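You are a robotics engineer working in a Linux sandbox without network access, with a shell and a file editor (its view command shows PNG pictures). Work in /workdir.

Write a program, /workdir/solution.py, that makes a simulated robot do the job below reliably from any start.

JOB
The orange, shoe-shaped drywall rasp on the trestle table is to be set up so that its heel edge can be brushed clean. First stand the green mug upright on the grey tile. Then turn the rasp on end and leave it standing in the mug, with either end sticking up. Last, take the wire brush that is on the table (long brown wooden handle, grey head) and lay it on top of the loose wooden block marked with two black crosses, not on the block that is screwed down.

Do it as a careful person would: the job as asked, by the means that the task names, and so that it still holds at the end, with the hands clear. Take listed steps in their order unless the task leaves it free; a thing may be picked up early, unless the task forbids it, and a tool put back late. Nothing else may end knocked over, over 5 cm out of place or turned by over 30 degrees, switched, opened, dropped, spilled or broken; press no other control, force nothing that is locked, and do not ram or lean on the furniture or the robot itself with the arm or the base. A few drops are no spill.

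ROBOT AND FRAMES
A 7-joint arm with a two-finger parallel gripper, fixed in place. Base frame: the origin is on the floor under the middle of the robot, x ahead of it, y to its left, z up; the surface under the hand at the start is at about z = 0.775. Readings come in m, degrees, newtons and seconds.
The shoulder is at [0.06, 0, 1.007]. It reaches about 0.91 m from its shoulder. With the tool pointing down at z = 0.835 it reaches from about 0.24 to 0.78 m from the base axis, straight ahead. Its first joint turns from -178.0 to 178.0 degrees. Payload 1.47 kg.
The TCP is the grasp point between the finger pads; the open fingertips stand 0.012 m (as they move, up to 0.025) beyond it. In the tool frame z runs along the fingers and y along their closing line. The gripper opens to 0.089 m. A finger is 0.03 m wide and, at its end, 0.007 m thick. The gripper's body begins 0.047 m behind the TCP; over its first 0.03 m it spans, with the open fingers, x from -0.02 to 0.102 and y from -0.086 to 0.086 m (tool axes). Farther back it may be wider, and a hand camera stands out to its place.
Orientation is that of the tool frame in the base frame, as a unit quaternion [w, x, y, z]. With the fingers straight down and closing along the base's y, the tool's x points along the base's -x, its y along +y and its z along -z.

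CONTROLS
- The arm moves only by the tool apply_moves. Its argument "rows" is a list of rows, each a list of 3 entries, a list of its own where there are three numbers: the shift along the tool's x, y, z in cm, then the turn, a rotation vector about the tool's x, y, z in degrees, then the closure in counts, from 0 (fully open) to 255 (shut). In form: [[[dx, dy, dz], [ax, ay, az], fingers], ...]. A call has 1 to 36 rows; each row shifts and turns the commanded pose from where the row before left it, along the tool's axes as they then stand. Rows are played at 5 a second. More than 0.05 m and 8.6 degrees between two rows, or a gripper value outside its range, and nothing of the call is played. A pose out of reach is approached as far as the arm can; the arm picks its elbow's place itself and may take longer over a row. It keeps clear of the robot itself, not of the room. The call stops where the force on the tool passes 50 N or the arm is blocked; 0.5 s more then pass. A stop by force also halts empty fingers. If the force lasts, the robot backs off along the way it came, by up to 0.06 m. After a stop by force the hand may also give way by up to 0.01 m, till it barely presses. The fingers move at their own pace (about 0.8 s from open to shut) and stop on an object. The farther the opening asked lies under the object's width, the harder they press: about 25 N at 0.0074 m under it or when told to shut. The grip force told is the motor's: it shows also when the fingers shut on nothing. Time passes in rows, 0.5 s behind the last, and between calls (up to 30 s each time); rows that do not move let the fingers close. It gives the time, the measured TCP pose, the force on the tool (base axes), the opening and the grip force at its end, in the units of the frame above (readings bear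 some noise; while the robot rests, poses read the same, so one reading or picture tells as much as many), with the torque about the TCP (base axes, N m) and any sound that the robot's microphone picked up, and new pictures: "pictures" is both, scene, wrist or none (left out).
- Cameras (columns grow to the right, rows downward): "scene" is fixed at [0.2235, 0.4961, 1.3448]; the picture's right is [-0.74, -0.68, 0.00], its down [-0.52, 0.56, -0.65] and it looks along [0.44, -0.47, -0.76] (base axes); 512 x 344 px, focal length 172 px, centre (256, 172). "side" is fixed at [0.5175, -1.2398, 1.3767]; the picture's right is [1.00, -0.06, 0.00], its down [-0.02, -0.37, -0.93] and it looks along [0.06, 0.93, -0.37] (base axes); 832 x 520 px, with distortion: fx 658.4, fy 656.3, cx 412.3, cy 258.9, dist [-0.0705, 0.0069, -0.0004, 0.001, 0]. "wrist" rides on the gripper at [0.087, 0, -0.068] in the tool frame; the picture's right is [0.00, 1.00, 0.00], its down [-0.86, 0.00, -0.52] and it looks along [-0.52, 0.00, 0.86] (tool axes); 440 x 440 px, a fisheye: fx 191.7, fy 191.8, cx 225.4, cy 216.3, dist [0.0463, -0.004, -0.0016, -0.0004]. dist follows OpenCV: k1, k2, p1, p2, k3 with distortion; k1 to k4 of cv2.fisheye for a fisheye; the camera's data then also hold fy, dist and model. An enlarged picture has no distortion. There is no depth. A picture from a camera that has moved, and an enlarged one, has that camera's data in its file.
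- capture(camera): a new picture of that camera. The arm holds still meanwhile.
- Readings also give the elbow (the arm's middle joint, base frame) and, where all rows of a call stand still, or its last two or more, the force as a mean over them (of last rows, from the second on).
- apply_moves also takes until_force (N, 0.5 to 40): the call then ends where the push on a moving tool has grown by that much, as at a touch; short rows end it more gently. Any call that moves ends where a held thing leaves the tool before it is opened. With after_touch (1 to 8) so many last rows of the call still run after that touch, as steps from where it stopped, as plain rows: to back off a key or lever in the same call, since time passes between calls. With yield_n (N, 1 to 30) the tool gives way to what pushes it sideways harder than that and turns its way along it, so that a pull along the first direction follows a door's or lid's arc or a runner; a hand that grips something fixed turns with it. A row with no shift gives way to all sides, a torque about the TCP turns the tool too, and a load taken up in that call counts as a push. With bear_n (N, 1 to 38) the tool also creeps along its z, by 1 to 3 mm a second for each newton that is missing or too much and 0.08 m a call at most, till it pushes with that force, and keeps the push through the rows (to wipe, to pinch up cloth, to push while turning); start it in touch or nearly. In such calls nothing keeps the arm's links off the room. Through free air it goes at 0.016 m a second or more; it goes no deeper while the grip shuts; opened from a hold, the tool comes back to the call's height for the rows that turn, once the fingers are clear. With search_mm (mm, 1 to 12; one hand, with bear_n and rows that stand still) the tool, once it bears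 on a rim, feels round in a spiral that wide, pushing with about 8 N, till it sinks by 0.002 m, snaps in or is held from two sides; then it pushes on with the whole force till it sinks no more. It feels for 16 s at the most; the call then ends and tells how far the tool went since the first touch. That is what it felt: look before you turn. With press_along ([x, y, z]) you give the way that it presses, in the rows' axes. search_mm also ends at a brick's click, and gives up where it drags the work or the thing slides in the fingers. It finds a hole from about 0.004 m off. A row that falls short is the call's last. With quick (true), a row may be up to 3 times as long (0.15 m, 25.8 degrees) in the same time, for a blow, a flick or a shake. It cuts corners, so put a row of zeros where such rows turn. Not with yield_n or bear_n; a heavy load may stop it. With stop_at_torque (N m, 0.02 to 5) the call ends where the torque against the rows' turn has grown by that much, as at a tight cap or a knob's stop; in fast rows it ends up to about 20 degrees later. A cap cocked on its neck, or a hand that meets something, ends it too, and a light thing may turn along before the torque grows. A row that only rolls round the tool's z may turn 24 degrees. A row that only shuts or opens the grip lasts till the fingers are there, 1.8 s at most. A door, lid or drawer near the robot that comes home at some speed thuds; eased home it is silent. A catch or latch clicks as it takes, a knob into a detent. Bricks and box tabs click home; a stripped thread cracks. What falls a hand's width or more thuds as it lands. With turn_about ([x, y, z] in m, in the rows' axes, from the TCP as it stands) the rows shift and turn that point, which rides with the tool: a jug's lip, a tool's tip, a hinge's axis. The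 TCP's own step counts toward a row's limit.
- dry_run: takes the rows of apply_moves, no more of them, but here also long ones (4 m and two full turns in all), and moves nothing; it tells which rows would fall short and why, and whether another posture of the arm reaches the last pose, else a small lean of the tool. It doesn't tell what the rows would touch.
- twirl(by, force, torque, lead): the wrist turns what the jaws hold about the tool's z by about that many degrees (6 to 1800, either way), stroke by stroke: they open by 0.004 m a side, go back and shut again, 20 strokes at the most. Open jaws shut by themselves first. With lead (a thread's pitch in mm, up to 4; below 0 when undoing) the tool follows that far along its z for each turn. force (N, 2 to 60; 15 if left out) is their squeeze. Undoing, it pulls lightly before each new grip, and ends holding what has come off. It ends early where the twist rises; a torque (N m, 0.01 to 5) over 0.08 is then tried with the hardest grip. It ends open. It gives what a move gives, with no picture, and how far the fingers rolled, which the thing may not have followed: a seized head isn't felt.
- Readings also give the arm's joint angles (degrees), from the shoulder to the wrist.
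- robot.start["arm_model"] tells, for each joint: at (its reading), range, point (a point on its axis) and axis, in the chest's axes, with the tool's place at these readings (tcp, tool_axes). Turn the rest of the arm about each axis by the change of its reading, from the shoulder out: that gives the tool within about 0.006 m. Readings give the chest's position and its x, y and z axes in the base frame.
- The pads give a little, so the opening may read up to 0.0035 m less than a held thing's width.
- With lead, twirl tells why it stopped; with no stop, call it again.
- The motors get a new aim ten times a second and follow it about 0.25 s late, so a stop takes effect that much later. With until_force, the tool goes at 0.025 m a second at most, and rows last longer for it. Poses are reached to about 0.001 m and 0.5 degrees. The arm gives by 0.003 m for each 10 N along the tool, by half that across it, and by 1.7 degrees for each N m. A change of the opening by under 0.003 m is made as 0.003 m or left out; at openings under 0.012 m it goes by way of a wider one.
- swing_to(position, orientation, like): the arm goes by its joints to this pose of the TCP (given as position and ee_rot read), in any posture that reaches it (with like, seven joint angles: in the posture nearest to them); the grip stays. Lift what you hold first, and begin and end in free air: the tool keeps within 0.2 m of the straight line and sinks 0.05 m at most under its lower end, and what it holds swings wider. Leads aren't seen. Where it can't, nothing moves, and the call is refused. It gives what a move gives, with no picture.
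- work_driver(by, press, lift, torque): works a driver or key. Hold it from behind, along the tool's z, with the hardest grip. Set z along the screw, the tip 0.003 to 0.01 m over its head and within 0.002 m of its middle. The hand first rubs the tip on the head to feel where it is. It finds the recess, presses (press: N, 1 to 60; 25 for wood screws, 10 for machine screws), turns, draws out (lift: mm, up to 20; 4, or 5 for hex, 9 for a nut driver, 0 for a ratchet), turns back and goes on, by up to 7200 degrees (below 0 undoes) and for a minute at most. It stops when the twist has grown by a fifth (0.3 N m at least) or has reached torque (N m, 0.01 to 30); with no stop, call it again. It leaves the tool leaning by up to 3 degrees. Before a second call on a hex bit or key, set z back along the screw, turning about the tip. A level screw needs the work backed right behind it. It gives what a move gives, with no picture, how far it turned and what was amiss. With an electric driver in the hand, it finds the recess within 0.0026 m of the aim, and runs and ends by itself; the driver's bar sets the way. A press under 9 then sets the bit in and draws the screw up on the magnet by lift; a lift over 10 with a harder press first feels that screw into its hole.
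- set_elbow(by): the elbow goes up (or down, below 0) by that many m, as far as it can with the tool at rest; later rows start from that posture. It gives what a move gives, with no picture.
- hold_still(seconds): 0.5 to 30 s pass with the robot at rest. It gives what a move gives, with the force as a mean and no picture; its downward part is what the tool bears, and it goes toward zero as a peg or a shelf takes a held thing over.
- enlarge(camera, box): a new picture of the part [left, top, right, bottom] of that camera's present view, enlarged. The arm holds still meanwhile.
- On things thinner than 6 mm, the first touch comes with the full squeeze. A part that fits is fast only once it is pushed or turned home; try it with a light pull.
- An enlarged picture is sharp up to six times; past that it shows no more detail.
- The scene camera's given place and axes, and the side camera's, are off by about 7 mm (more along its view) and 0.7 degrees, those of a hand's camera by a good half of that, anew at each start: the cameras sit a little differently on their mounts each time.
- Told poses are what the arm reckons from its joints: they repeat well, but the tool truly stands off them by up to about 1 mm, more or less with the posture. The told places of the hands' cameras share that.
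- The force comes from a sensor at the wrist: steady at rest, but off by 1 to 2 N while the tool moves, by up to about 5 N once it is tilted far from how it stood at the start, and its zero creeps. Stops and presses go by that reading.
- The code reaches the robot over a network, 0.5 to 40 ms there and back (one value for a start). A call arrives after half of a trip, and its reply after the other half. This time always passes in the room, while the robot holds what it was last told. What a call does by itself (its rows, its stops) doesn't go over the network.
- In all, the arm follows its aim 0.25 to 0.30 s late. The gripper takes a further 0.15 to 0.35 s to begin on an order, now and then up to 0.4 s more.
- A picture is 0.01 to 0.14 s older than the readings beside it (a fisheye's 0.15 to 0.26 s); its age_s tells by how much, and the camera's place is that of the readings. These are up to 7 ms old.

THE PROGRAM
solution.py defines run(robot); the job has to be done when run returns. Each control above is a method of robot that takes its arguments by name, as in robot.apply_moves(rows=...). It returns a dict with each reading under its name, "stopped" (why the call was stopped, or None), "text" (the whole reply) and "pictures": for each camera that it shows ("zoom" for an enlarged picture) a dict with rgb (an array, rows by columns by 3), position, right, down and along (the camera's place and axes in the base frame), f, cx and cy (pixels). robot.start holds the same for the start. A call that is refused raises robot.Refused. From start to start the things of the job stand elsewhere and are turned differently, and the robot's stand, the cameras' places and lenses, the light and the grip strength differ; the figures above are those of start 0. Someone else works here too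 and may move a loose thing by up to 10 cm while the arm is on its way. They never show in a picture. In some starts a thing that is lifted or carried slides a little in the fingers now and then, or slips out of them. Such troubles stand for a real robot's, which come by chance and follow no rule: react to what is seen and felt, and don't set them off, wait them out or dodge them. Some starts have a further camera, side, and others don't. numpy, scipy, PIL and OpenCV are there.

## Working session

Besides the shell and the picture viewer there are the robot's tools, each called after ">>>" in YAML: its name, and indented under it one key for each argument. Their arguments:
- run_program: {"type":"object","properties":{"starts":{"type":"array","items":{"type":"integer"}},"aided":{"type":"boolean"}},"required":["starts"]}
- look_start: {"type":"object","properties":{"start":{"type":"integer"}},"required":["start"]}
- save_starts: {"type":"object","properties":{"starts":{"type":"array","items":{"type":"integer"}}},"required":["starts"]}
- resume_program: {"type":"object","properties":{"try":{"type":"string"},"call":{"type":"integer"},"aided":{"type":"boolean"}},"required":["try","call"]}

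Start 0 reads:
t: 0.0
position: [0.3812, -0.1532, 1.1335]
ee_rot: [0.001, -0.001, 1.0, -0.002]
wrist_force: [0.0, 0.0, 0.0]
torque: [0.0, 0.0, 0.0]
width: 0.0887
finger_force: 0.0
joint angles: [-35.8, -22.5, 7.8, 111.4, 2.9, 90.7, 151.4]
elbow: [0.0122, 0.0428, 1.2978]
chest position: [0.0002, 0.0, 1.0068]
chest axes: [[1.0, 0.0, 0.0], [0.0, 1.0, 0.0], [0.0, 0.0, 1.0]]
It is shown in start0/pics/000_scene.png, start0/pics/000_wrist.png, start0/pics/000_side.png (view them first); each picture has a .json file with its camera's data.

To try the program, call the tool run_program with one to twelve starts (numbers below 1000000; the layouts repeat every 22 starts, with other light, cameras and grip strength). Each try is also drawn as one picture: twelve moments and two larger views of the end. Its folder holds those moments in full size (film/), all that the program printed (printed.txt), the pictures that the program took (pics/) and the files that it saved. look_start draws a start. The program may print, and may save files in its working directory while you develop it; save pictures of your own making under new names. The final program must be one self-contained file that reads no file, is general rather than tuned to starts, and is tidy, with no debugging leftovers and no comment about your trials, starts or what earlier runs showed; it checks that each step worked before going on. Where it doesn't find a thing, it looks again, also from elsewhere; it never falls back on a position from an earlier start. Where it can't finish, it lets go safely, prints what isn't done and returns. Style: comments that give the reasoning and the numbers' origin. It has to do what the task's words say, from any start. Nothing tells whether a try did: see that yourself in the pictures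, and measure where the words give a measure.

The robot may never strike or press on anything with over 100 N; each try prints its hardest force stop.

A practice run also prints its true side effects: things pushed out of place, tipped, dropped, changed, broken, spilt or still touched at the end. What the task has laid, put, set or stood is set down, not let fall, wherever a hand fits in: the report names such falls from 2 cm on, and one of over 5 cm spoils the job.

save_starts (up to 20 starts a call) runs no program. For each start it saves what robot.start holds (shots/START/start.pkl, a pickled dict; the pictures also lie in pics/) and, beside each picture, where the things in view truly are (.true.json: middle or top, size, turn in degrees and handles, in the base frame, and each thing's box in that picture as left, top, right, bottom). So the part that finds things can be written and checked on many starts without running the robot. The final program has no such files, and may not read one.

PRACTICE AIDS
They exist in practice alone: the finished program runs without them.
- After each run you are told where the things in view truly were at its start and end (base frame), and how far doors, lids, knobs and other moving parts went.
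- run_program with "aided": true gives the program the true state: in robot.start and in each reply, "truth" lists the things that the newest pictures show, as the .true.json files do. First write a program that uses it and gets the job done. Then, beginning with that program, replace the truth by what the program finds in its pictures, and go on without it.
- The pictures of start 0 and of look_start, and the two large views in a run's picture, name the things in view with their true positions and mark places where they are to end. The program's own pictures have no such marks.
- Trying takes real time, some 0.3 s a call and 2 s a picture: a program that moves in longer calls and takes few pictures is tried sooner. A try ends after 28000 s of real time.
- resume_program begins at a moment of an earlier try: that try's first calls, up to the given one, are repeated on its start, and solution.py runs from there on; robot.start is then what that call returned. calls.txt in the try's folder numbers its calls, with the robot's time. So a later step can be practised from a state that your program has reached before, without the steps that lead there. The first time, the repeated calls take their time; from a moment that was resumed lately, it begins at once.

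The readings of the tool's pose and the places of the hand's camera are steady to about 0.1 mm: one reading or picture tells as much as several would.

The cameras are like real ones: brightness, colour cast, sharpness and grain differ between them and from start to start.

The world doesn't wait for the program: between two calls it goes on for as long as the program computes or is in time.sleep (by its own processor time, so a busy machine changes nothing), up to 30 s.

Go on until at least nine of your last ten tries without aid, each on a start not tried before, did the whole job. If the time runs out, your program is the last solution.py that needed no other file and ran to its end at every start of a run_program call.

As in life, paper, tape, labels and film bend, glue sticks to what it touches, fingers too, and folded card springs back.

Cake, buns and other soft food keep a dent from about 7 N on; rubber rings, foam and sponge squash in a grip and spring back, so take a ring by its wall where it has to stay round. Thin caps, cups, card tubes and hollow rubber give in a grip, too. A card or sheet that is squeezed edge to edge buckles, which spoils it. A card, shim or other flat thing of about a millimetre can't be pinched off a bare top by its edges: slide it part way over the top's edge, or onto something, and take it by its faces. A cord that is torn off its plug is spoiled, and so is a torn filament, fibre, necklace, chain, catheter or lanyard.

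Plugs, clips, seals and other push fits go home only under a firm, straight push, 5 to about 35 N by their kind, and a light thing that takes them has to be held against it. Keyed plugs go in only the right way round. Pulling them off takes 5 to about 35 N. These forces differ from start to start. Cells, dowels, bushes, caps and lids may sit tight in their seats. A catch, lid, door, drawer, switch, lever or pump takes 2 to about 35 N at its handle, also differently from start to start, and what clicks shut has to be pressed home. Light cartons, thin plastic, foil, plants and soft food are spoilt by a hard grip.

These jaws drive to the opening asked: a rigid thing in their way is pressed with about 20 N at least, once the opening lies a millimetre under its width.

```bash
cd /workdir; ls -laR . | head -50; cat start0/pics/*.json; nproc; free -g; python3 -c "import cv2, scipy, numpy; print(cv2.__version__, scipy.__version__, numpy.__version__)"; pip list 2>/dev/null
```

```text
.:
total 16
drwxr-xr-x  4 agent agent 4096 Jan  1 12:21 .
drwxr-xr-x 22 root  root  4096 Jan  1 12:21 ..
drwxr-xr-x  2 agent agent 4096 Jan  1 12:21 pics
drwxr-xr-x  3 agent agent 4096 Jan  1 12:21 start0

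./pics:
total 8
drwxr-xr-x 2 agent agent 4096 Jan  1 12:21 .
drwxr-xr-x 4 agent agent 4096 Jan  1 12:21 ..

./start0:
total 12
drwxr-xr-x 3 agent agent 4096 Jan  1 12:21 .
drwxr-xr-x 4 agent agent 4096 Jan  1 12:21 ..
drwxr-xr-x 2 agent agent 4096 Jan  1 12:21 pics

./start0/pics:
total 1112
drwxr-xr-x 2 agent agent   4096 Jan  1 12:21 .
drwxr-xr-x 3 agent agent   4096 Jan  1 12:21 ..
-rw-r--r-- 1 agent agent    199 Jan  1  1970 000_scene.json
-rw-r--r-- 1 agent agent 282774 Jan  1  1970 000_scene.png
-rw-r--r-- 1 agent agent    276 Jan  1  1970 000_side.json
-rw-r--r-- 1 agent agent 590731 Jan  1  1970 000_side.png
-rw-r--r-- 1 agent agent    275 Jan  1  1970 000_wrist.json
-rw-r--r-- 1 agent agent 234463 Jan  1  1970 000_wrist.png
{"position": [0.2235, 0.4961, 1.3448], "right": [-0.7353, -0.6777, 0.0], "down": [-0.5177, 0.5617, -0.6453], "along": [0.4373, -0.4746, -0.7639], "f": 171.7, "cx": 256.0, "cy": 172.0, "age_s": 0.065}{"position": [0.5175, -1.2398, 1.3767], "right": [0.9982, -0.0605, 0.0], "down": [-0.0225, -0.3707, -0.9285], "along": [0.0561, 0.9268, -0.3713], "f": 658.4, "cx": 412.3, "cy": 258.9, "fy": 656.3, "dist": [-0.0705, 0.0069, -0.0004, 0.001, 0], "model": "radial", "age_s": 0.09}{"position": [0.2938, -0.1533, 1.2017], "right": [-0.0007, 1.0, -0.0043], "down": [0.8544, 0.0028, 0.5195], "along": [0.5195, -0.0033, -0.8544], "f": 191.7, "cx": 225.4, "cy": 216.3, "fy": 191.8, "dist": [0.0463, -0.004, -0.0016, -0.0004], "model": "fisheye", "age_s": 0.205}2
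               total        used        free      shared  buff/cache   available
Mem:               3           0           3           0           0           3
Swap:              0           0           0
4.12.0 1.16.1 2.3.5
```

View /workdir/start0/pics/000_scene.png

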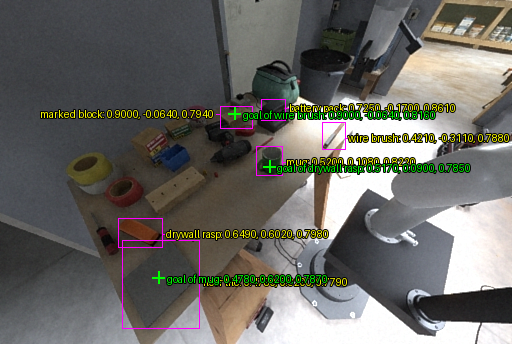

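View /workdir/start0/pics/000_wrist.png

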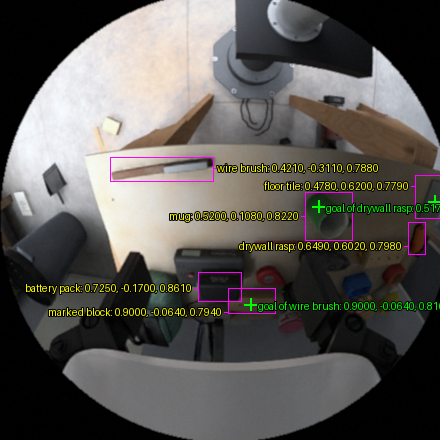

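View /workdir/start0/pics/000_side.png

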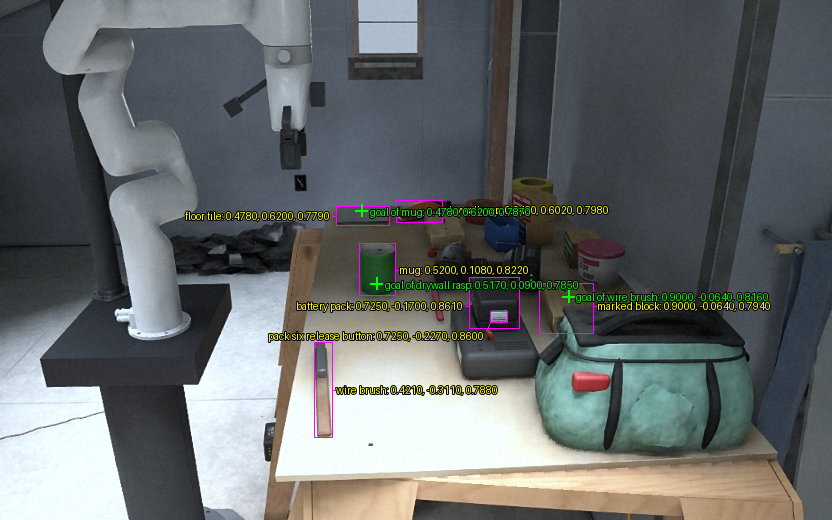

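>>> save_starts:
  starts: [0,1,2,3,4,5,6,7,8,9,10,11,12,13,14,15,16,17,18,19]

```text
shots/0: start.pkl, pics/000_scene.true.json, pics/000_wrist.true.json, pics/000_side.true.json
shots/1: start.pkl, pics/000_scene.true.json, pics/000_wrist.true.json, pics/000_side.true.json
shots/2: start.pkl, pics/000_scene.true.json, pics/000_wrist.true.json, pics/000_side.true.json
shots/3: start.pkl, pics/000_scene.true.json, pics/000_wrist.true.json, pics/000_side.true.json
shots/4: start.pkl, pics/000_scene.true.json, pics/000_wrist.true.json, pics/000_side.true.json
shots/5: start.pkl, pics/000_scene.true.json, pics/000_wrist.true.json, pics/000_side.true.json
shots/6: start.pkl, pics/000_scene.true.json, pics/000_wrist.true.json, pics/000_side.true.json
shots/7: start.pkl, pics/000_scene.true.json, pics/000_wrist.true.json, pics/000_side.true.json
shots/8: start.pkl, pics/000_scene.true.json, pics/000_wrist.true.json, pics/000_side.true.json
shots/9: start.pkl, pics/000_scene.true.json, pics/000_wrist.true.json, pics/000_side.true.json
shots/10: start.pkl, pics/000_scene.true.json, pics/000_wrist.true.json, pics/000_side.true.json
shots/11: start.pkl, pics/000_scene.true.json, pics/000_wrist.true.json, pics/000_side.true.json
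shots/12: start.pkl, pics/000_scene.true.json, pics/000_wrist.true.json, pics/000_side.true.json
shots/13: start.pkl, pics/000_scene.true.json, pics/000_wrist.true.json, pics/000_side.true.json
shots/14: start.pkl, pics/000_scene.true.json, pics/000_wrist.true.json, pics/000_side.true.json
shots/15: start.pkl, pics/000_scene.true.json, pics/000_wrist.true.json, pics/000_side.true.json
shots/16: start.pkl, pics/000_scene.true.json, pics/000_wrist.true.json, pics/000_side.true.json
shots/17: start.pkl, pics/000_scene.true.json, pics/000_wrist.true.json, pics/000_side.true.json
shots/18: start.pkl, pics/000_scene.true.json, pics/000_wrist.true.json, pics/000_side.true.json
shots/19: start.pkl, pics/000_scene.true.json, pics/000_wrist.true.json, pics/000_side.true.json
```

>>> save_starts:
  starts: [20,21,22,23,24,25,26,27,28,29,30,31,32,33,34,35,36,37,38,39]

```text
shots/20: start.pkl, pics/000_scene.true.json, pics/000_wrist.true.json, pics/000_side.true.json
shots/21: start.pkl, pics/000_scene.true.json, pics/000_wrist.true.json, pics/000_side.true.json
shots/22: start.pkl, pics/000_scene.true.json, pics/000_wrist.true.json, pics/000_side.true.json
shots/23: start.pkl, pics/000_scene.true.json, pics/000_wrist.true.json, pics/000_side.true.json
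shots/24: start.pkl, pics/000_scene.true.json, pics/000_wrist.true.json, pics/000_side.true.json
shots/25: start.pkl, pics/000_scene.true.json, pics/000_wrist.true.json, pics/000_side.true.json
shots/26: start.pkl, pics/000_scene.true.json, pics/000_wrist.true.json, pics/000_side.true.json
shots/27: start.pkl, pics/000_scene.true.json, pics/000_wrist.true.json, pics/000_side.true.json
shots/28: start.pkl, pics/000_scene.true.json, pics/000_wrist.true.json, pics/000_side.true.json
shots/29: start.pkl, pics/000_scene.true.json, pics/000_wrist.true.json, pics/000_side.true.json
shots/30: start.pkl, pics/000_scene.true.json, pics/000_wrist.true.json, pics/000_side.true.json
shots/31: start.pkl, pics/000_scene.true.json, pics/000_wrist.true.json, pics/000_side.true.json
shots/32: start.pkl, pics/000_scene.true.json, pics/000_wrist.true.json, pics/000_side.true.json
shots/33: start.pkl, pics/000_scene.true.json, pics/000_wrist.true.json, pics/000_side.true.json
shots/34: start.pkl, pics/000_scene.true.json, pics/000_wrist.true.json, pics/000_side.true.json
shots/35: start.pkl, pics/000_scene.true.json, pics/000_wrist.true.json, pics/000_side.true.json
shots/36: start.pkl, pics/000_scene.true.json, pics/000_wrist.true.json, pics/000_side.true.json
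shots/37: start.pkl, pics/000_scene.true.json, pics/000_wrist.true.json, pics/000_side.true.json
shots/38: start.pkl, pics/000_scene.true.json, pics/000_wrist.true.json, pics/000_side.true.json
shots/39: start.pkl, pics/000_scene.true.json, pics/000_wrist.true.json, pics/000_side.true.json
```

```bash
cd /workdir; ls shots/0/pics; cat shots/0/pics/*.true.json; python3 -c "
import pickle,numpy as np
d=pickle.load(open('shots/0/start.pkl','rb'))
def show(d,ind=0):
    for k,v in d.items():
        if isinstance(v,dict): print(' '*ind,k); show(v,ind+2)
        elif isinstance(v,np.ndarray): print(' '*ind,k,v.shape)
        else: print(' '*ind,k,repr(v))
show(d)
"
```

```text
000_scene.json
000_scene.png
000_scene.true.json
000_side.json
000_side.png
000_side.true.json
000_wrist.json
000_wrist.png
000_wrist.true.json
{"time_s": 0.0, "things": [{"name": "mug", "centre": [0.52, 0.108, 0.822], "size": [0.116, 0.078, 0.095], "yaw": 80.0, "tilt": 0, "foot_top_z": [0.775, 0.87], "handles": [[0.529, 0.161, 0.83]], "box": [256, 146, 282, 175]}, {"name": "floor tile", "centre": [0.478, 0.62, 0.779], "size": [0.15, 0.15, 0.009], "yaw": -180.0, "tilt": 0, "foot_top_z": [0.775, 0.784], "box": [122, 240, 199, 328]}, {"name": "drywall rasp", "centre": [0.649, 0.602, 0.798], "size": [0.14, 0.042, 0.046], "yaw": -159.0, "tilt": 0, "foot_top_z": [0.775, 0.821], "box": [118, 218, 162, 247]}, {"name": "wire brush", "centre": [0.421, -0.311, 0.788], "size": [0.26, 0.022, 0.026], "yaw": 95.0, "tilt": 0, "foot_top_z": [0.775, 0.801], "box": [322, 122, 345, 149]}, {"name": "marked block", "centre": [0.9, -0.064, 0.794], "size": [0.16, 0.089, 0.038], "yaw": 85.0, "tilt": 0, "foot_top_z": [0.775, 0.813], "box": [220, 106, 252, 128]}, {"name": "battery pack", "centre": [0.725, -0.17, 0.861], "size":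 [0.112, 0.074, 0.057], "yaw": -90.0, "tilt": 0, "foot_top_z": [0.832, 0.89], "box": [261, 99, 285, 120]}, {"name": "pack six release button", "centre": [0.725, -0.227, 0.86], "moves": "turns", "axis": [1.0, 0.0, 0.0], "pivot": [0.725, -0.225, 0.872], "now": -0.0, "shut_open": [0.0, 12.0]}]}{"time_s": 0.0, "things": [{"name": "mug", "centre": [0.52, 0.108, 0.822], "size": [0.116, 0.078, 0.095], "yaw": 80.0, "tilt": 0, "foot_top_z": [0.775, 0.87], "handles": [[0.529, 0.161, 0.83]], "box": [359, 243, 395, 295]}, {"name": "floor tile", "centre": [0.478, 0.62, 0.779], "size": [0.15, 0.15, 0.009], "yaw": -180.0, "tilt": 0, "foot_top_z": [0.775, 0.784], "box": [336, 206, 389, 225]}, {"name": "drywall rasp", "centre": [0.649, 0.602, 0.798], "size": [0.14, 0.042, 0.046], "yaw": -159.0, "tilt": 0, "foot_top_z": [0.775, 0.821], "box": [396, 200, 442, 222]}, {"name": "wire brush", "centre": [0.421, -0.311, 0.788], "size": [0.26, 0.022, 0.026], "yaw": 95.0, "tilt": 0, "foot_top_z": [0.775, 0.801], "box": [314, 342, 332, 437]}, {"name": "marked block", "centre": [0.9, -0.064, 0.794], "size": [0.16, 0.089, 0.038], "yaw": 85.0, "tilt": 0, "foot_top_z": [0.775, 0.813], "box": [539, 283, 593, 333]}, {"name": "battery pack", "centre": [0.725, -0.17, 0.861], "size": [0.112, 0.074, 0.057], "yaw": -90.0, "tilt": 0, "foot_top_z": [0.832, 0.89], "box": [469, 277, 519, 328]}, {"name": "pack six release button", "centre": [0.725, -0.227, 0.86], "moves": "turns", "axis": [1.0, 0.0, 0.0], "pivot": [0.725, -0.225, 0.872], "now": -0.0, "shut_open": [0.0, 12.0], "box": [490, 311, 507, 322]}]}{"time_s": 0.0, "things": [{"name": "mug", "centre": [0.52, 0.108, 0.822], "size": [0.116, 0.078, 0.095], "yaw": 80.0, "tilt": 0, "foot_top_z": [0.775, 0.87], "handles": [[0.529, 0.161, 0.83]], "box": [305, 192,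 352, 240]}, {"name": "floor tile", "centre": [0.478, 0.62, 0.779], "size": [0.15, 0.15, 0.009], "yaw": -180.0, "tilt": 0, "foot_top_z": [0.775, 0.784], "box": [415, 175, 452, 218]}, {"name": "drywall rasp", "centre": [0.649, 0.602, 0.798], "size": [0.14, 0.042, 0.046], "yaw": -159.0, "tilt": 0, "foot_top_z": [0.775, 0.821], "box": [408, 222, 425, 254]}, {"name": "wire brush", "centre": [0.421, -0.311, 0.788], "size": [0.26, 0.022, 0.026], "yaw": 95.0, "tilt": 0, "foot_top_z": [0.775, 0.801], "box": [110, 157, 213, 181]}, {"name": "marked block", "centre": [0.9, -0.064, 0.794], "size": [0.16, 0.089, 0.038], "yaw": 85.0, "tilt": 0, "foot_top_z": [0.775, 0.813], "box": [228, 288, 275, 313]}, {"name": "battery pack", "centre": [0.725, -0.17, 0.861], "size": [0.112, 0.074, 0.057], "yaw": -90.0, "tilt": 0, "foot_top_z": [0.832, 0.89], "box": [198, 272, 241, 301]}, {"name": "pack six release button", "centre": [0.725, -0.227, 0.86], "moves": "turns", "axis": [1.0, 0.0, 0.0], "pivot": [0.725, -0.225, 0.872], "now": -0.0, "shut_open": [0.0, 12.0]}]} stopped None
 text 't: 0.0\nposition: [0.3812, -0.1532, 1.1335]\nee_rot: [0.001, -0.001, 1.0, -0.002]\nwrist_force: [0.0, 0.0, 0.0]\ntorque: [0.0, 0.0, 0.0]\nwidth: 0.0887\nfinger_force: 0.0\njoint angles: [-35.8, -22.5, 7.8, 111.4, 2.9, 90.7, 151.4]\nelbow: [0.0122, 0.0428, 1.2978]\nchest position: [0.0002, 0.0, 1.0068]\nchest axes: [[1.0, 0.0, 0.0], [0.0, 1.0, 0.0], [0.0, 0.0, 1.0]]'
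 t 0.0
 position [0.3812, -0.1532, 1.1335]
 ee_rot [0.001, -0.001, 1.0, -0.002]
 wrist_force [0.0, 0.0, 0.0]
 torque [0.0, 0.0, 0.0]
 width 0.0887
 finger_force 0.0
 joint angles [-35.8, -22.5, 7.8, 111.4, 2.9, 90.7, 151.4]
 elbow [0.0122, 0.0428, 1.2978]
 chest position [0.0002, 0.0, 1.0068]
 chest axes [[1.0, 0.0, 0.0], [0.0, 1.0, 0.0], [0.0, 0.0, 1.0]]
 pictures
   scene
     position (3,)
     right (3,)
     down (3,)
     along (3,)
     f 171.7
     cx 256.0
     cy 172.0
     age_s 0.065
     rgb (344, 512, 3)
   wrist
     position (3,)
     right (3,)
     down (3,)
     along (3,)
     f 191.7
     cx 225.4
     cy 216.3
     fy 191.8
     dist (4,)
     model 'fisheye'
     age_s 0.205
     rgb (440, 440, 3)
   side
     position (3,)
     right (3,)
     down (3,)
     along (3,)
     f 658.4
     cx 412.3
     cy 258.9
     fy 656.3
     dist (5,)
     model 'radial'
     age_s 0.09
     rgb (520, 832, 3)
 arm_model
   at [-35.75, -22.49, 7.81, 111.44, 2.86, 90.69, 151.44]
   range [[-175.0, 175.0], [-116.0, 118.0], [-175.0, 175.0], [-3.0, 181.0], [-175.0, 175.0], [-95.0, 178.0], [-175.0, 175.0]]
   point [[0.06, 0.0, 0.0], [0.06, 0.0, 0.0], [-0.031, 0.0655, 0.2707], [0.0122, 0.0432, 0.2906], [0.3141, -0.116, 0.3732], [0.3141, -0.116, 0.3732], [0.3811, -0.1526, 0.2764]]
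   axis [[0.0, 0.0, 1.0], [0.5843, 0.8116, 0.0], [-0.3105, 0.2235, 0.9239], [0.477, 0.8774, -0.052], [0.8788, -0.4769, 0.0151], [0.477, 0.8789, -0.0021], [0.0017, -0.0033, -1.0]]
   slides [False, False, False, False, False, False, False]
   tcp [0.3813, -0.1531, 0.1266]
   tool_axes [[-1.0, -0.0012, -0.0017], [-0.0012, 1.0, -0.0033], [0.0017, -0.0033, -1.0]]
```

```bash
cd /workdir; cat > tab.py <<'E'
import pickle,json,glob,numpy as np
for s in range(40):
    d=pickle.load(open(f'shots/{s}/start.pkl','rb'))
    T={}
    for f in glob.glob(f'shots/{s}/pics/*.true.json'):
        for t in json.load(open(f))['things']: T[t['name']]=t
    print('---',s,d['position'],d['ee_rot'],d['chest position'],list(d['pictures']), d['pictures']['scene']['position'], d['pictures']['scene']['f'],d['pictures']['scene']['rgb'].shape)
    for n,t in T.items():
        if 'size' in t: print('   ',n,t['centre'],t['size'],t['yaw'],t['tilt'],t['foot_top_z'],t.get('handles',''))
E
python3 tab.py | head -190
```

```text
--- 0 [0.3812, -0.1532, 1.1335] [0.001, -0.001, 1.0, -0.002] [0.0002, 0.0, 1.0068] ['scene', 'wrist', 'side'] [0.2235 0.4961 1.3448] 171.7 (344, 512, 3)
    mug [0.52, 0.108, 0.822] [0.116, 0.078, 0.095] 80.0 0 [0.775, 0.87] [[0.529, 0.161, 0.83]]
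    floor tile [0.478, 0.62, 0.779] [0.15, 0.15, 0.009] -180.0 0 [0.775, 0.784] 
    drywall rasp [0.649, 0.602, 0.798] [0.14, 0.042, 0.046] -159.0 0 [0.775, 0.821] 
    wire brush [0.421, -0.311, 0.788] [0.26, 0.022, 0.026] 95.0 0 [0.775, 0.801] 
    marked block [0.9, -0.064, 0.794] [0.16, 0.089, 0.038] 85.0 0 [0.775, 0.813] 
    battery pack [0.725, -0.17, 0.861] [0.112, 0.074, 0.057] -90.0 0 [0.832, 0.89] 
--- 1 [0.3908, 0.025, 1.1219] [0.0, -0.001, 1.0, 0.0] [-0.0001, -0.0001, 1.007] ['scene', 'wrist', 'side'] [ 0.0555 -0.4983  1.3452] 225.0 (344, 512, 3)
    mug [0.256, -0.304, 0.822] [0.116, 0.078, 0.095] 17.0 0 [0.775, 0.87] [[0.307, -0.289, 0.83]]
    floor tile [0.696, 0.058, 0.779] [0.15, 0.15, 0.009] -114.0 0 [0.775, 0.784] 
    drywall rasp [0.863, -0.046, 0.798] [0.14, 0.042, 0.046] -38.0 0 [0.775, 0.821] 
    wire brush [0.276, -0.43, 0.788] [0.26, 0.022, 0.026] 51.0 0 [0.775, 0.801] 
    marked block [0.615, -0.629, 0.794] [0.16, 0.089, 0.038] -35.0 0 [0.775, 0.813] 
--- 2 [0.4256, -0.2024, 1.1142] [0.0, 0.001, 1.0, 0.001] [0.0001, -0.0001, 1.0069] ['scene', 'wrist', 'side'] [ 0.2238 -0.4978  1.3441] 182.7 (344, 512, 3)
    mug [0.385, -0.148, 0.822] [0.116, 0.078, 0.095] 64.0 0 [0.775, 0.87] [[0.408, -0.1, 0.83]]
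    floor tile [0.672, 0.104, 0.779] [0.15, 0.15, 0.009] 26.0 0 [0.775, 0.784] 
    drywall rasp [0.792, -0.027, 0.798] [0.14, 0.042, 0.046] 33.0 0 [0.775, 0.821] 
    wire brush [0.204, -0.427, 0.788] [0.26, 0.022, 0.026] -43.0 0 [0.775, 0.801] 
    marked block [0.632, -0.656, 0.794] [0.16, 0.089, 0.038] -46.0 0 [0.775, 0.813] 
    screw gun [0.588, -0.389, 0.809] [0.161, 0.066, 0.175] 30.0 88 [0.773, 0.845] 
    wire nut [0.675, -0.244, 0.788] [0.024, 0.017, 0.026] -45.0 0 [0.775, 0.801] 
    carpenter pencil [0.417, -0.417, 0.779] [0.15, 0.014, 0.008] 45.0 0 [0.775, 0.783] 
--- 3 [0.3017, -0.3177, 1.0842] [0.0, -0.001, 1.0, 0.0] [-0.0, -0.0001, 1.007] ['scene', 'wrist', 'side'] [0.4016 0.6445 1.5052] 241.9 (344, 512, 3)
    mug [0.374, -0.312, 0.822] [0.116, 0.078, 0.095] 119.0 0 [0.775, 0.87] [[0.348, -0.265, 0.83]]
    floor tile [0.677, 0.036, 0.779] [0.15, 0.15, 0.009] -176.0 0 [0.775, 0.784] 
    drywall rasp [0.898, -0.035, 0.798] [0.14, 0.042, 0.046] -40.0 0 [0.775, 0.821] 
    wire brush [0.164, -0.414, 0.788] [0.26, 0.022, 0.026] -80.0 0 [0.775, 0.801] 
    marked block [0.595, -0.667, 0.794] [0.16, 0.089, 0.038] 122.0 0 [0.775, 0.813] 
    carpenter pencil [0.417, -0.417, 0.779] [0.15, 0.014, 0.008] 45.0 0 [0.775, 0.783] 
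    battery pack [0.357, -0.597, 0.861] [0.112, 0.074, 0.057] -135.0 0 [0.832, 0.89] 
    screw gun [0.588, -0.389, 0.809] [0.161, 0.066, 0.175] 30.0 88 [0.773, 0.845] 
    chalk line reel [0.507, -0.515, 0.792] [0.106, 0.071, 0.035] 15.0 0 [0.775, 0.81] 
    table charger [0.333, -0.615, 0.803] [0.2, 0.13, 0.056] -135.0 0 [0.775, 0.831] 
    wire nut [0.626, -0.23, 0.788] [0.024, 0.017, 0.026] -45.0 0 [0.775, 0.801] 
--- 4 [0.3916, -0.012, 1.0819] [0.001, -0.001, 1.0, 0.0] [0.0, -0.0, 1.0071] ['scene', 'wrist', 'side'] [ 0.0541 -0.6473  1.5044] 235.5 (344, 512, 3)
    mug [0.409, -0.197, 0.822] [0.116, 0.078, 0.095] -79.0 0 [0.775, 0.87] [[0.419, -0.25, 0.83]]
    floor tile [0.716, 0.071, 0.779] [0.15, 0.15, 0.009] -17.0 0 [0.775, 0.784] 
    drywall rasp [0.898, -0.035, 0.798] [0.14, 0.042, 0.046] -40.0 0 [0.775, 0.821] 
    wire brush [0.139, -0.491, 0.788] [0.26, 0.022, 0.026] -80.0 0 [0.775, 0.801] 
    marked block [0.582, -0.681, 0.794] [0.16, 0.089, 0.038] -37.0 0 [0.775, 0.813] 
    wire nut [0.626, -0.23, 0.788] [0.024, 0.017, 0.026] -45.0 0 [0.775, 0.801] 
--- 5 [0.4401, -0.0528, 1.094] [0.0, 0.0, 1.0, -0.001] [-0.0001, 0.0001, 1.0069] ['scene', 'wrist', 'side'] [0.0512 0.6445 1.5051] 193.6 (344, 512, 3)
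    mug [0.497, 0.184, 0.822] [0.116, 0.078, 0.095] -177.0 0 [0.775, 0.87] [[0.444, 0.182, 0.83]]
    floor tile [0.484, 0.416, 0.779] [0.15, 0.15, 0.009] -173.0 0 [0.775, 0.784] 
    drywall rasp [0.591, 0.603, 0.798] [0.14, 0.042, 0.046] -4.0 0 [0.775, 0.821] 
    wire brush [0.526, -0.278, 0.788] [0.26, 0.022, 0.026] 66.0 0 [0.775, 0.801] 
    marked block [0.925, -0.023, 0.794] [0.16, 0.089, 0.038] -4.0 0 [0.775, 0.813] 
    battery pack [0.675, -0.17, 0.861] [0.112, 0.074, 0.057] -90.0 0 [0.832, 0.89] 
    carpenter pencil [0.59, 0.0, 0.779] [0.15, 0.014, 0.008] 90.0 0 [0.775, 0.783] 
    table charger [0.67, -0.2, 0.803] [0.2, 0.13, 0.056] -90.0 0 [0.775, 0.831] 
    screw gun [0.691, 0.141, 0.809] [0.161, 0.066, 0.175] 75.0 88 [0.773, 0.845] 
    chalk line reel [0.723, -0.005, 0.792] [0.106, 0.071, 0.035] 60.0 0 [0.775, 0.81] 
--- 6 [0.3977, -0.1807, 1.1375] [0.0, 0.0, 1.0, 0.0] [0.0002, 0.0, 1.007] ['scene', 'wrist', 'side'] [ 0.2245 -0.499   1.5043] 195.1 (344, 512, 3)
    mug [0.389, -0.141, 0.822] [0.116, 0.078, 0.095] 2.0 0 [0.775, 0.87] [[0.443, -0.14, 0.83]]
    floor tile [0.532, -0.038, 0.779] [0.15, 0.15, 0.009] -151.0 0 [0.775, 0.784] 
    drywall rasp [0.863, 0.006, 0.798] [0.14, 0.042, 0.046] 134.0 0 [0.775, 0.821] 
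    wire brush [0.304, -0.27, 0.788] [0.26, 0.022, 0.026] 109.0 0 [0.775, 0.801] 
    marked block [0.615, -0.629, 0.794] [0.16, 0.089, 0.038] -35.0 0 [0.775, 0.813] 
    screw gun [0.588, -0.389, 0.809] [0.161, 0.066, 0.175] 30.0 88 [0.773, 0.845] 
    wire nut [0.626, -0.23, 0.788] [0.024, 0.017, 0.026] -45.0 0 [0.775, 0.801] 
    carpenter pencil [0.417, -0.417, 0.779] [0.15, 0.014, 0.008] 45.0 0 [0.775, 0.783] 
--- 7 [0.1923, 0.4335, 1.1138] [0.0, 0.0, 1.0, 0.0] [-0.0, 0.0001, 1.0068] ['scene', 'wrist', 'side'] [0.3994 0.646  1.5039] 218.0 (344, 512, 3)
    mug [0.395, 0.204, 0.822] [0.116, 0.078, 0.095] -124.0 0 [0.775, 0.87] [[0.365, 0.16, 0.83]]
    floor tile [0.415, 0.545, 0.779] [0.15, 0.15, 0.009] 91.0 0 [0.775, 0.784] 
    drywall rasp [0.635, 0.582, 0.798] [0.14, 0.042, 0.046] -177.0 0 [0.775, 0.821] 
    wire brush [0.425, 0.061, 0.788] [0.26, 0.022, 0.026] -171.0 0 [0.775, 0.801] 
    marked block [0.941, -0.031, 0.794] [0.16, 0.089, 0.038] 171.0 0 [0.775, 0.813] 
--- 8 [0.3892, 0.1036, 1.1635] [0.001, 0.004, 1.0, 0.0] [0.0, -0.0, 1.0072] ['scene', 'wrist', 'side'] [ 0.2251 -0.4949  1.3472] 201.4 (344, 512, 3)
    mug [0.41, 0.268, 0.822] [0.116, 0.078, 0.095] -72.0 0 [0.775, 0.87] [[0.427, 0.217, 0.83]]
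    floor tile [0.433, 0.506, 0.779] [0.15, 0.15, 0.009] -32.0 0 [0.775, 0.784] 
    drywall rasp [0.618, 0.596, 0.798] [0.14, 0.042, 0.046] -143.0 0 [0.775, 0.821] 
    wire brush [0.442, -0.028, 0.788] [0.26, 0.022, 0.026] -118.0 0 [0.775, 0.801] 
    marked block [0.882, -0.063, 0.794] [0.16, 0.089, 0.038] -11.0 0 [0.775, 0.813] 
    carpenter pencil [0.59, 0.0, 0.779] [0.15, 0.014, 0.008] 90.0 0 [0.775, 0.783] 
--- 9 [0.2647, -0.4179, 1.1334] [-0.001, -0.002, 1.0, 0.001] [0.0, -0.0002, 1.007] ['scene', 'wrist', 'side'] [ 0.3979 -0.647   1.5036] 213.1 (344, 512, 3)
    mug [0.415, -0.311, 0.822] [0.116, 0.078, 0.095] 50.0 0 [0.775, 0.87] [[0.45, -0.27, 0.83]]
    floor tile [0.672, 0.132, 0.779] [0.15, 0.15, 0.009] 56.0 0 [0.775, 0.784] 
    drywall rasp [0.824, -0.01, 0.798] [0.14, 0.042, 0.046] -41.0 0 [0.775, 0.821] 
    wire brush [0.151, -0.401, 0.788] [0.26, 0.022, 0.026] -170.0 0 [0.775, 0.801] 
    marked block [0.615, -0.629, 0.794] [0.16, 0.089, 0.038] -35.0 0 [0.775, 0.813] 
    battery pack [0.357, -0.597, 0.861] [0.112, 0.074, 0.057] -135.0 0 [0.832, 0.89] 
    carpenter pencil [0.417, -0.417, 0.779] [0.15, 0.014, 0.008] 45.0 0 [0.775, 0.783] 
    table charger [0.333, -0.615, 0.803] [0.2, 0.13, 0.056] -135.0 0 [0.775, 0.831] 
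    chalk line reel [0.507, -0.515, 0.792] [0.106, 0.071, 0.035] 15.0 0 [0.775, 0.81] 
    screw gun [0.588, -0.389, 0.809] [0.161, 0.066, 0.175] 30.0 88 [0.773, 0.845] 
--- 10 [0.2823, -0.362, 1.0945] [0.0, -0.001, 1.0, 0.0] [0.0001, -0.0, 1.0069] ['scene', 'wrist', 'side'] [0.4023 0.4949 1.505 ] 221.7 (344, 512, 3)
    mug [0.422, -0.13, 0.822] [0.116, 0.078, 0.095] -92.0 0 [0.775, 0.87] [[0.42, -0.184, 0.83]]
    floor tile [0.546, 0.004, 0.779] [0.15, 0.15, 0.009] -43.0 0 [0.775, 0.784] 
    drywall rasp [0.838, -0.029, 0.798] [0.14, 0.042, 0.046] -34.0 0 [0.775, 0.821] 
    wire brush [0.163, -0.501, 0.788] [0.26, 0.022, 0.026] 87.0 0 [0.775, 0.801] 
    marked block [0.606, -0.661, 0.794] [0.16, 0.089, 0.038] 142.0 0 [0.775, 0.813] 
    battery pack [0.357, -0.597, 0.861] [0.112, 0.074, 0.057] -135.0 0 [0.832, 0.89] 
    carpenter pencil [0.417, -0.417, 0.779] [0.15, 0.014, 0.008] 45.0 0 [0.775, 0.783] 
    table charger [0.333, -0.615, 0.803] [0.2, 0.13, 0.056] -135.0 0 [0.775, 0.831] 
    chalk line reel [0.507, -0.515, 0.792] [0.106, 0.071, 0.035] 15.0 0 [0.775, 0.81] 
    screw gun [0.588, -0.389, 0.809] [0.161, 0.066, 0.175] 30.0 88 [0.773, 0.845] 
--- 11 [0.21, -0.3368, 1.1791] [0.002, 0.001, 1.0, 0.0] [-0.0001, -0.0003, 1.0069] ['scene', 'wrist', 'side'] [ 0.0551 -0.649   1.5047] 202.3 (344, 512, 3)
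    mug [0.311, -0.245, 0.822] [0.116, 0.078, 0.095] 71.0 0 [0.775, 0.87] [[0.329, -0.194, 0.83]]
    floor tile [0.556, -0.136, 0.779] [0.15, 0.15, 0.009] 140.0 0 [0.775, 0.784] 
    drywall rasp [0.898, -0.035, 0.798] [0.14, 0.042, 0.046] -40.0 0 [0.775, 0.821] 
    wire brush [0.187, -0.437, 0.788] [0.26, 0.022, 0.026] -160.0 0 [0.775, 0.801] 
    marked block [0.615, -0.629, 0.794] [0.16, 0.089, 0.038] -35.0 0 [0.775, 0.813] 
    battery pack [0.357, -0.597, 0.861] [0.112, 0.074, 0.057] -135.0 0 [0.832, 0.89] 
--- 12 [0.3638, 0.0116, 1.1487] [0.0, -0.001, 1.0, -0.001] [0.0001, -0.0, 1.007] ['scene', 'wrist', 'side'] [ 0.404  -0.4949  1.3461] 205.3 (344, 512, 3)
    mug [0.492, 0.146, 0.822] [0.116, 0.078, 0.095] 71.0 0 [0.775, 0.87] [[0.509, 0.197, 0.83]]
    floor tile [0.393, 0.539, 0.779] [0.15, 0.15, 0.009] 1.0 0 [0.775, 0.784] 
    drywall rasp [0.607, 0.601, 0.798] [0.14, 0.042, 0.046] 32.0 0 [0.775, 0.821] 
    wire brush [0.438, -0.11, 0.788] [0.26, 0.022, 0.026] 140.0 0 [0.775, 0.801] 
    marked block [0.88, -0.01, 0.794] [0.16, 0.089, 0.038] 10.0 0 [0.775, 0.813] 
    carpenter pencil [0.59, 0.0, 0.779] [0.15, 0.014, 0.008] 90.0 0 [0.775, 0.783] 
--- 13 [0.3891, -0.0428, 1.0958] [0.0, 0.0, 1.0, 0.0] [0.0002, -0.0001, 1.007] ['scene', 'wrist', 'side'] [ 0.0544 -0.6461  1.3453] 225.4 (344, 512, 3)
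    mug [0.35, -0.174, 0.822] [0.116, 0.078, 0.095] -169.0 0 [0.775, 0.87] [[0.298, -0.185, 0.83]]
    floor tile [0.648, 0.091, 0.779] [0.15, 0.15, 0.009] 47.0 0 [0.775, 0.784] 
    drywall rasp [0.845, -0.003, 0.798] [0.14, 0.042, 0.046] 154.0 0 [0.775, 0.821] 
    wire brush [0.204, -0.4, 0.788] [0.26, 0.022, 0.026] 77.0 0 [0.775, 0.801] 
    marked block [0.56, -0.681, 0.794] [0.16, 0.089, 0.038] 133.0 0 [0.775, 0.813] 
    wire nut [0.626, -0.23, 0.788] [0.024, 0.017, 0.026] -45.0 0 [0.775, 0.801] 
--- 14 [0.3876, 0.0304, 1.1742] [0.0, 0.0, 1.0, 0.0] [0.0, -0.0001, 1.0071] ['scene', 'wrist', 'side'] [ 0.2226 -0.6449  1.3452] 171.6 (344, 512, 3)
    mug [0.334, -0.263, 0.822] [0.116, 0.078, 0.095] 119.0 0 [0.775, 0.87] [[0.307, -0.216, 0.83]]
    floor tile [0.652, -0.059, 0.779] [0.15, 0.15, 0.009] -145.0 0 [0.775, 0.784] 
    drywall rasp [0.898, -0.035, 0.798] [0.14, 0.042, 0.046] -40.0 0 [0.775, 0.821] 
    wire brush [0.145, -0.36, 0.788] [0.26, 0.022, 0.026] 29.0 0 [0.775, 0.801] 
    marked block [0.615, -0.629, 0.794] [0.16, 0.089, 0.038] -35.0 0 [0.775, 0.813] 
--- 15 [0.1336, -0.4066, 1.0929] [-0.001, -0.001, 1.0, 0.0] [0.0, 0.0, 1.0071] ['scene', 'wrist', 'side'] [ 0.0544 -0.6501  1.5042] 196.7 (344, 512, 3)
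    mug [0.333, -0.342, 0.822] [0.116, 0.078, 0.095] 145.0 0 [0.775, 0.87] [[0.289, -0.311, 0.83]]
    floor tile [0.531, -0.094, 0.779] [0.15, 0.15, 0.009] -116.0 0 [0.775, 0.784] 
    drywall rasp [0.848, 0.034, 0.798] [0.14, 0.042, 0.046] 131.0 0 [0.775, 0.821] 
    wire brush [0.156, -0.484, 0.788] [0.26, 0.022, 0.026] -148.0 0 [0.775, 0.801] 
    marked block [0.615, -0.629, 0.794] [0.16, 0.089, 0.038] -35.0 0 [0.775, 0.813] 
    battery pack [0.357, -0.597, 0.861] [0.112, 0.074, 0.057] -135.0 0 [0.832, 0.89] 
    table charger [0.333, -0.615, 0.803] [0.2, 0.13, 0.056] -135.0 0 [0.775, 0.831] 
    carpenter pencil [0.417, -0.417, 0.779] [0.15, 0.014, 0.008] 45.0 0 [0.775, 0.783] 
--- 16 [0.379, -0.0995, 1.1285] [0.0, 0.0, 1.0, -0.001] [0.0001, 0.0, 1.0069] ['scene', 'wrist', 'side'] [ 0.0535 -0.6473  1.5041] 208.6 (344, 512, 3)
    mug [0.365, -0.247, 0.822] [0.116, 0.078, 0.095] -98.0 0 [0.775, 0.87] [[0.358, -0.3, 0.83]]
    floor tile [0.519, -0.116, 0.779] [0.15, 0.15, 0.009] -146.0 0 [0.775, 0.784] 
    drywall rasp [0.844, -0.019, 0.798] [0.14, 0.042, 0.046] 115.0 0 [0.775, 0.821] 
    wire brush [0.1, -0.484, 0.788] [0.26, 0.022, 0.026] -165.0 0 [0.775, 0.801] 
    marked block [0.615, -0.629, 0.794] [0.16, 0.089, 0.038] -35.0 0 [0.775, 0.813] 
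    wire nut [0.626, -0.23, 0.788] [0.024, 0.017, 0.026] -45.0 0 [0.775, 0.801] 
--- 17 [0.4244, 0.2525, 1.1324] [0.0, 0.0, 1.0, 0.0] [0.0, 0.0001, 1.007] ['scene', 'wrist', 'side'] [ 0.4022 -0.4954  1.5046] 235.8 (344, 512, 3)
    mug [0.467, 0.233, 0.822] [0.116, 0.078, 0.095] 147.0 0 [0.775, 0.87] [[0.422, 0.262, 0.83]]
    floor tile [0.431, 0.534, 0.779] [0.15, 0.15, 0.009] 94.0 0 [0.775, 0.784] 
    drywall rasp [0.602, 0.599, 0.798] [0.14, 0.042, 0.046] 4.0 0 [0.775, 0.821] 
    wire brush [0.539, -0.337, 0.788] [0.26, 0.022, 0.026] -106.0 0 [0.775, 0.801] 
    marked block [0.88, -0.01, 0.794] [0.16, 0.089, 0.038] 10.0 0 [0.775, 0.813] 
    wire nut [0.65, 0.305, 0.788] [0.024, 0.017, 0.026] 0.0 0 [0.775, 0.801] 
    screw gun [0.691, 0.141, 0.809] [0.161, 0.066, 0.175] 75.0 88 [0.773, 0.845] 
--- 18 [0.4346, -0.258, 1.1249] [0.0, 0.0, 1.0, 0.0] [0.0, 0.0001, 1.007] ['scene', 'wrist', 'side'] [ 0.0525 -0.6469  1.5039] 199.3 (344, 512, 3)
    mug [0.3, -0.3, 0.822] [0.116, 0.078, 0.095] 145.0 0 [0.775, 0.87] [[0.256, -0.269, 0.83]]
    floor tile [0.673, 0.095, 0.779] [0.15, 0.15, 0.009] 108.0 0 [0.775, 0.784] 
    drywall rasp [0.898, -0.035, 0.798] [0.14, 0.042, 0.046] -40.0 0 [0.775, 0.821] 
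    wire brush [0.105, -0.593, 0.788] [0.26, 0.022, 0.026] -94.0 0 [0.775, 0.801] 
    marked block [0.602, -0.678, 0.794] [0.16, 0.089, 0.038] -57.0 0 [0.775, 0.813] 
    screw gun [0.588, -0.389, 0.809] [0.161, 0.066, 0.175] 30.0 88 [0.773, 0.845] 
    carpenter pencil [0.417, -0.417, 0.779] [0.15, 0.014, 0.008] 45.0 0 [0.775, 0.783] 
    wire nut [0.675, -0.244, 0.788] [0.024, 0.017, 0.026] -45.0 0 [0.775, 0.801] 
    chalk line reel [0.507, -0.515, 0.792] [0.106, 0.071, 0.035] 15.0 0 [0.775, 0.81] 
    battery pack [0.643, -0.493, 0.812] [0.112, 0.074, 0.057] 30.0 88 [0.775, 0.85] 
--- 19 [0.3498, 0.1071, 1.1822] [0.0, 0.0, 1.0, 0.0] [0.0001, 0.0, 1.007] ['scene', 'wrist', 'side'] [ 0.2205 -0.644   1.3455] 171.6 (344, 512, 3)
    mug [0.363, -0.179, 0.822] [0.116, 0.078, 0.095] 131.0 0 [0.775, 0.87] [[0.328, -0.138, 0.83]]
    floor tile [0.496, -0.067, 0.779] [0.15, 0.15, 0.009] 160.0 0 [0.775, 0.784] 
    drywall rasp [0.866, -0.039, 0.798] [0.14, 0.042, 0.046] 127.0 0 [0.775, 0.821] 
    wire brush [0.328, -0.286, 0.788] [0.26, 0.022, 0.026] -47.0 0 [0.775, 0.801] 
    marked block [0.615, -0.629, 0.794] [0.16, 0.089, 0.038] -35.0 0 [0.775, 0.813] 
--- 20 [0.45, -0.0841, 1.0978] [0.0, 0.002, 1.0, 0.001] [-0.0001, -0.0001, 1.0069] ['scene', 'wrist', 'side'] [0.2247 0.4984 1.5046] 197.2 (344, 512, 3)
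    mug [0.387, 0.162, 0.822] [0.116, 0.078, 0.095] -107.0 0 [0.775, 0.87] [[0.371, 0.111, 0.83]]
    floor tile [0.451, 0.365, 0.779] [0.15, 0.15, 0.009] -126.0 0 [0.775, 0.784] 
    drywall rasp [0.583, 0.577, 0.798] [0.14, 0.042, 0.046] -133.0 0 [0.775, 0.821] 
    wire brush [0.451, -0.214, 0.788] [0.26, 0.022, 0.026] -179.0 0 [0.775, 0.801] 
    marked block [0.912, -0.039, 0.794] [0.16, 0.089, 0.038] -177.0 0 [0.775, 0.813] 
    battery pack [0.675, -0.17, 0.861] [0.112, 0.074, 0.057] -90.0 0 [0.832, 0.89] 
    carpenter pencil [0.59, 0.0, 0.779] [0.15, 0.014, 0.008] 90.0 0 [0.775, 0.783] 
    table charger [0.67, -0.2, 0.803] [0.2, 0.13, 0.056] -90.0 0 [0.775, 0.831] 
    chalk line reel [0.723, -0.005, 0.792] [0.106, 0.071, 0.035] 60.0 0 [0.775, 0.81] 
    screw gun [0.691, 0.141, 0.809] [0.161, 0.066, 0.175] 75.0 88 [0.773, 0.845] 
--- 21 [0.3831, -0.0813, 1.1343] [0.0, 0.0, 1.0, 0.0] [-0.0001, -0.0, 1.007] ['scene', 'wrist', 'side'] [ 0.0541 -0.5001  1.5039] 194.2 (344, 512, 3)
    mug [0.262, -0.334, 0.822] [0.116, 0.078, 0.095] 114.0 0 [0.775, 0.87] [[0.241, -0.284, 0.83]]
    floor tile [0.549, -0.008, 0.779] [0.15, 0.15, 0.009] 132.0 0 [0.775, 0.784] 
    drywall rasp [0.866, -0.005, 0.798] [0.14, 0.042, 0.046] 121.0 0 [0.775, 0.821] 
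    wire brush [0.064, -0.535, 0.788] [0.26, 0.022, 0.026] -142.0 0 [0.775, 0.801] 
    marked block [0.589, -0.674, 0.794] [0.16, 0.089, 0.038] 131.0 0 [0.775, 0.813] 
--- 22 [0.3782, 0.1067, 1.126] [0.0, 0.0, 1.0, 0.003] [0.0002, 0.0001, 1.0069] ['scene', 'wrist', 'side'] [0.0563 0.6461 1.3476] 194.7 (344, 512, 3)
    mug [0.52, 0.108, 0.822] [0.116, 0.078, 0.095] 80.0 0 [0.775, 0.87] [[0.529, 0.161, 0.83]]
    floor tile [0.478, 0.62, 0.779] [0.15, 0.15, 0.009] -180.0 0 [0.775, 0.784] 
    drywall rasp [0.649, 0.602, 0.798] [0.14, 0.042, 0.046] -159.0 0 [0.775, 0.821] 
    wire brush [0.421, -0.311, 0.788] [0.26, 0.022, 0.026] 95.0 0 [0.775, 0.801] 
    marked block [0.9, -0.064, 0.794] [0.16, 0.089, 0.038] 85.0 0 [0.775, 0.813] 
    carpenter pencil [0.64, 0.0, 0.779] [0.15, 0.014, 0.008] 90.0 0 [0.775, 0.783] 
--- 23 [0.3885, -0.2515, 1.1504] [0.0, 0.0, 1.0, 0.0] [0.0, -0.0, 1.007] ['scene', 'wrist', 'side'] [ 0.0555 -0.4982  1.3452] 214.4 (344, 512, 3)
    mug [0.255, -0.304, 0.822] [0.116, 0.078, 0.095] 16.0 0 [0.775, 0.87] [[0.307, -0.289, 0.83]]
```

```bash
cd /workdir; cat > mont.py <<'E'
import sys,cv2,numpy as np
def mont(files,out,cols,scale=1.0,labels=None):
    ims=[cv2.imread(f) if isinstance(f,str) else f for f in files]
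    ims=[cv2.resize(i,None,fx=scale,fy=scale,interpolation=cv2.INTER_AREA if scale<1 else cv2.INTER_CUBIC) for i in ims]
    h=max(i.shape[0] for i in ims);w=max(i.shape[1] for i in ims)
    rows=(len(ims)+cols-1)//cols
    M=np.zeros((rows*h,cols*w,3),np.uint8)
    for k,i in enumerate(ims):
        i=i.copy()
        cv2.putText(i,str(labels[k] if labels else k),(3,14),0,0.5,(0,255,255),1)
        M[k//cols*h:k//cols*h+i.shape[0],k%cols*w:k%cols*w+i.shape[1]]=i
    cv2.imwrite(out,M)
if __name__=='__main__':
    mont(sys.argv[4:],sys.argv[1],int(sys.argv[2]),float(sys.argv[3]))
E
mkdir -p v; python3 mont.py v/a.png 3 1 shots/{0,1,2,3,4,5,6,7,8}/pics/000_scene.png; python3 mont.py v/b.png 2 1 shots/{0,1,2,3}/pics/000_side.png;  python3 mont.py v/c.png 3 1.2 shots/{0,1,2,3,5,7}/pics/000_wrist.png
```

```text
(no output)
```

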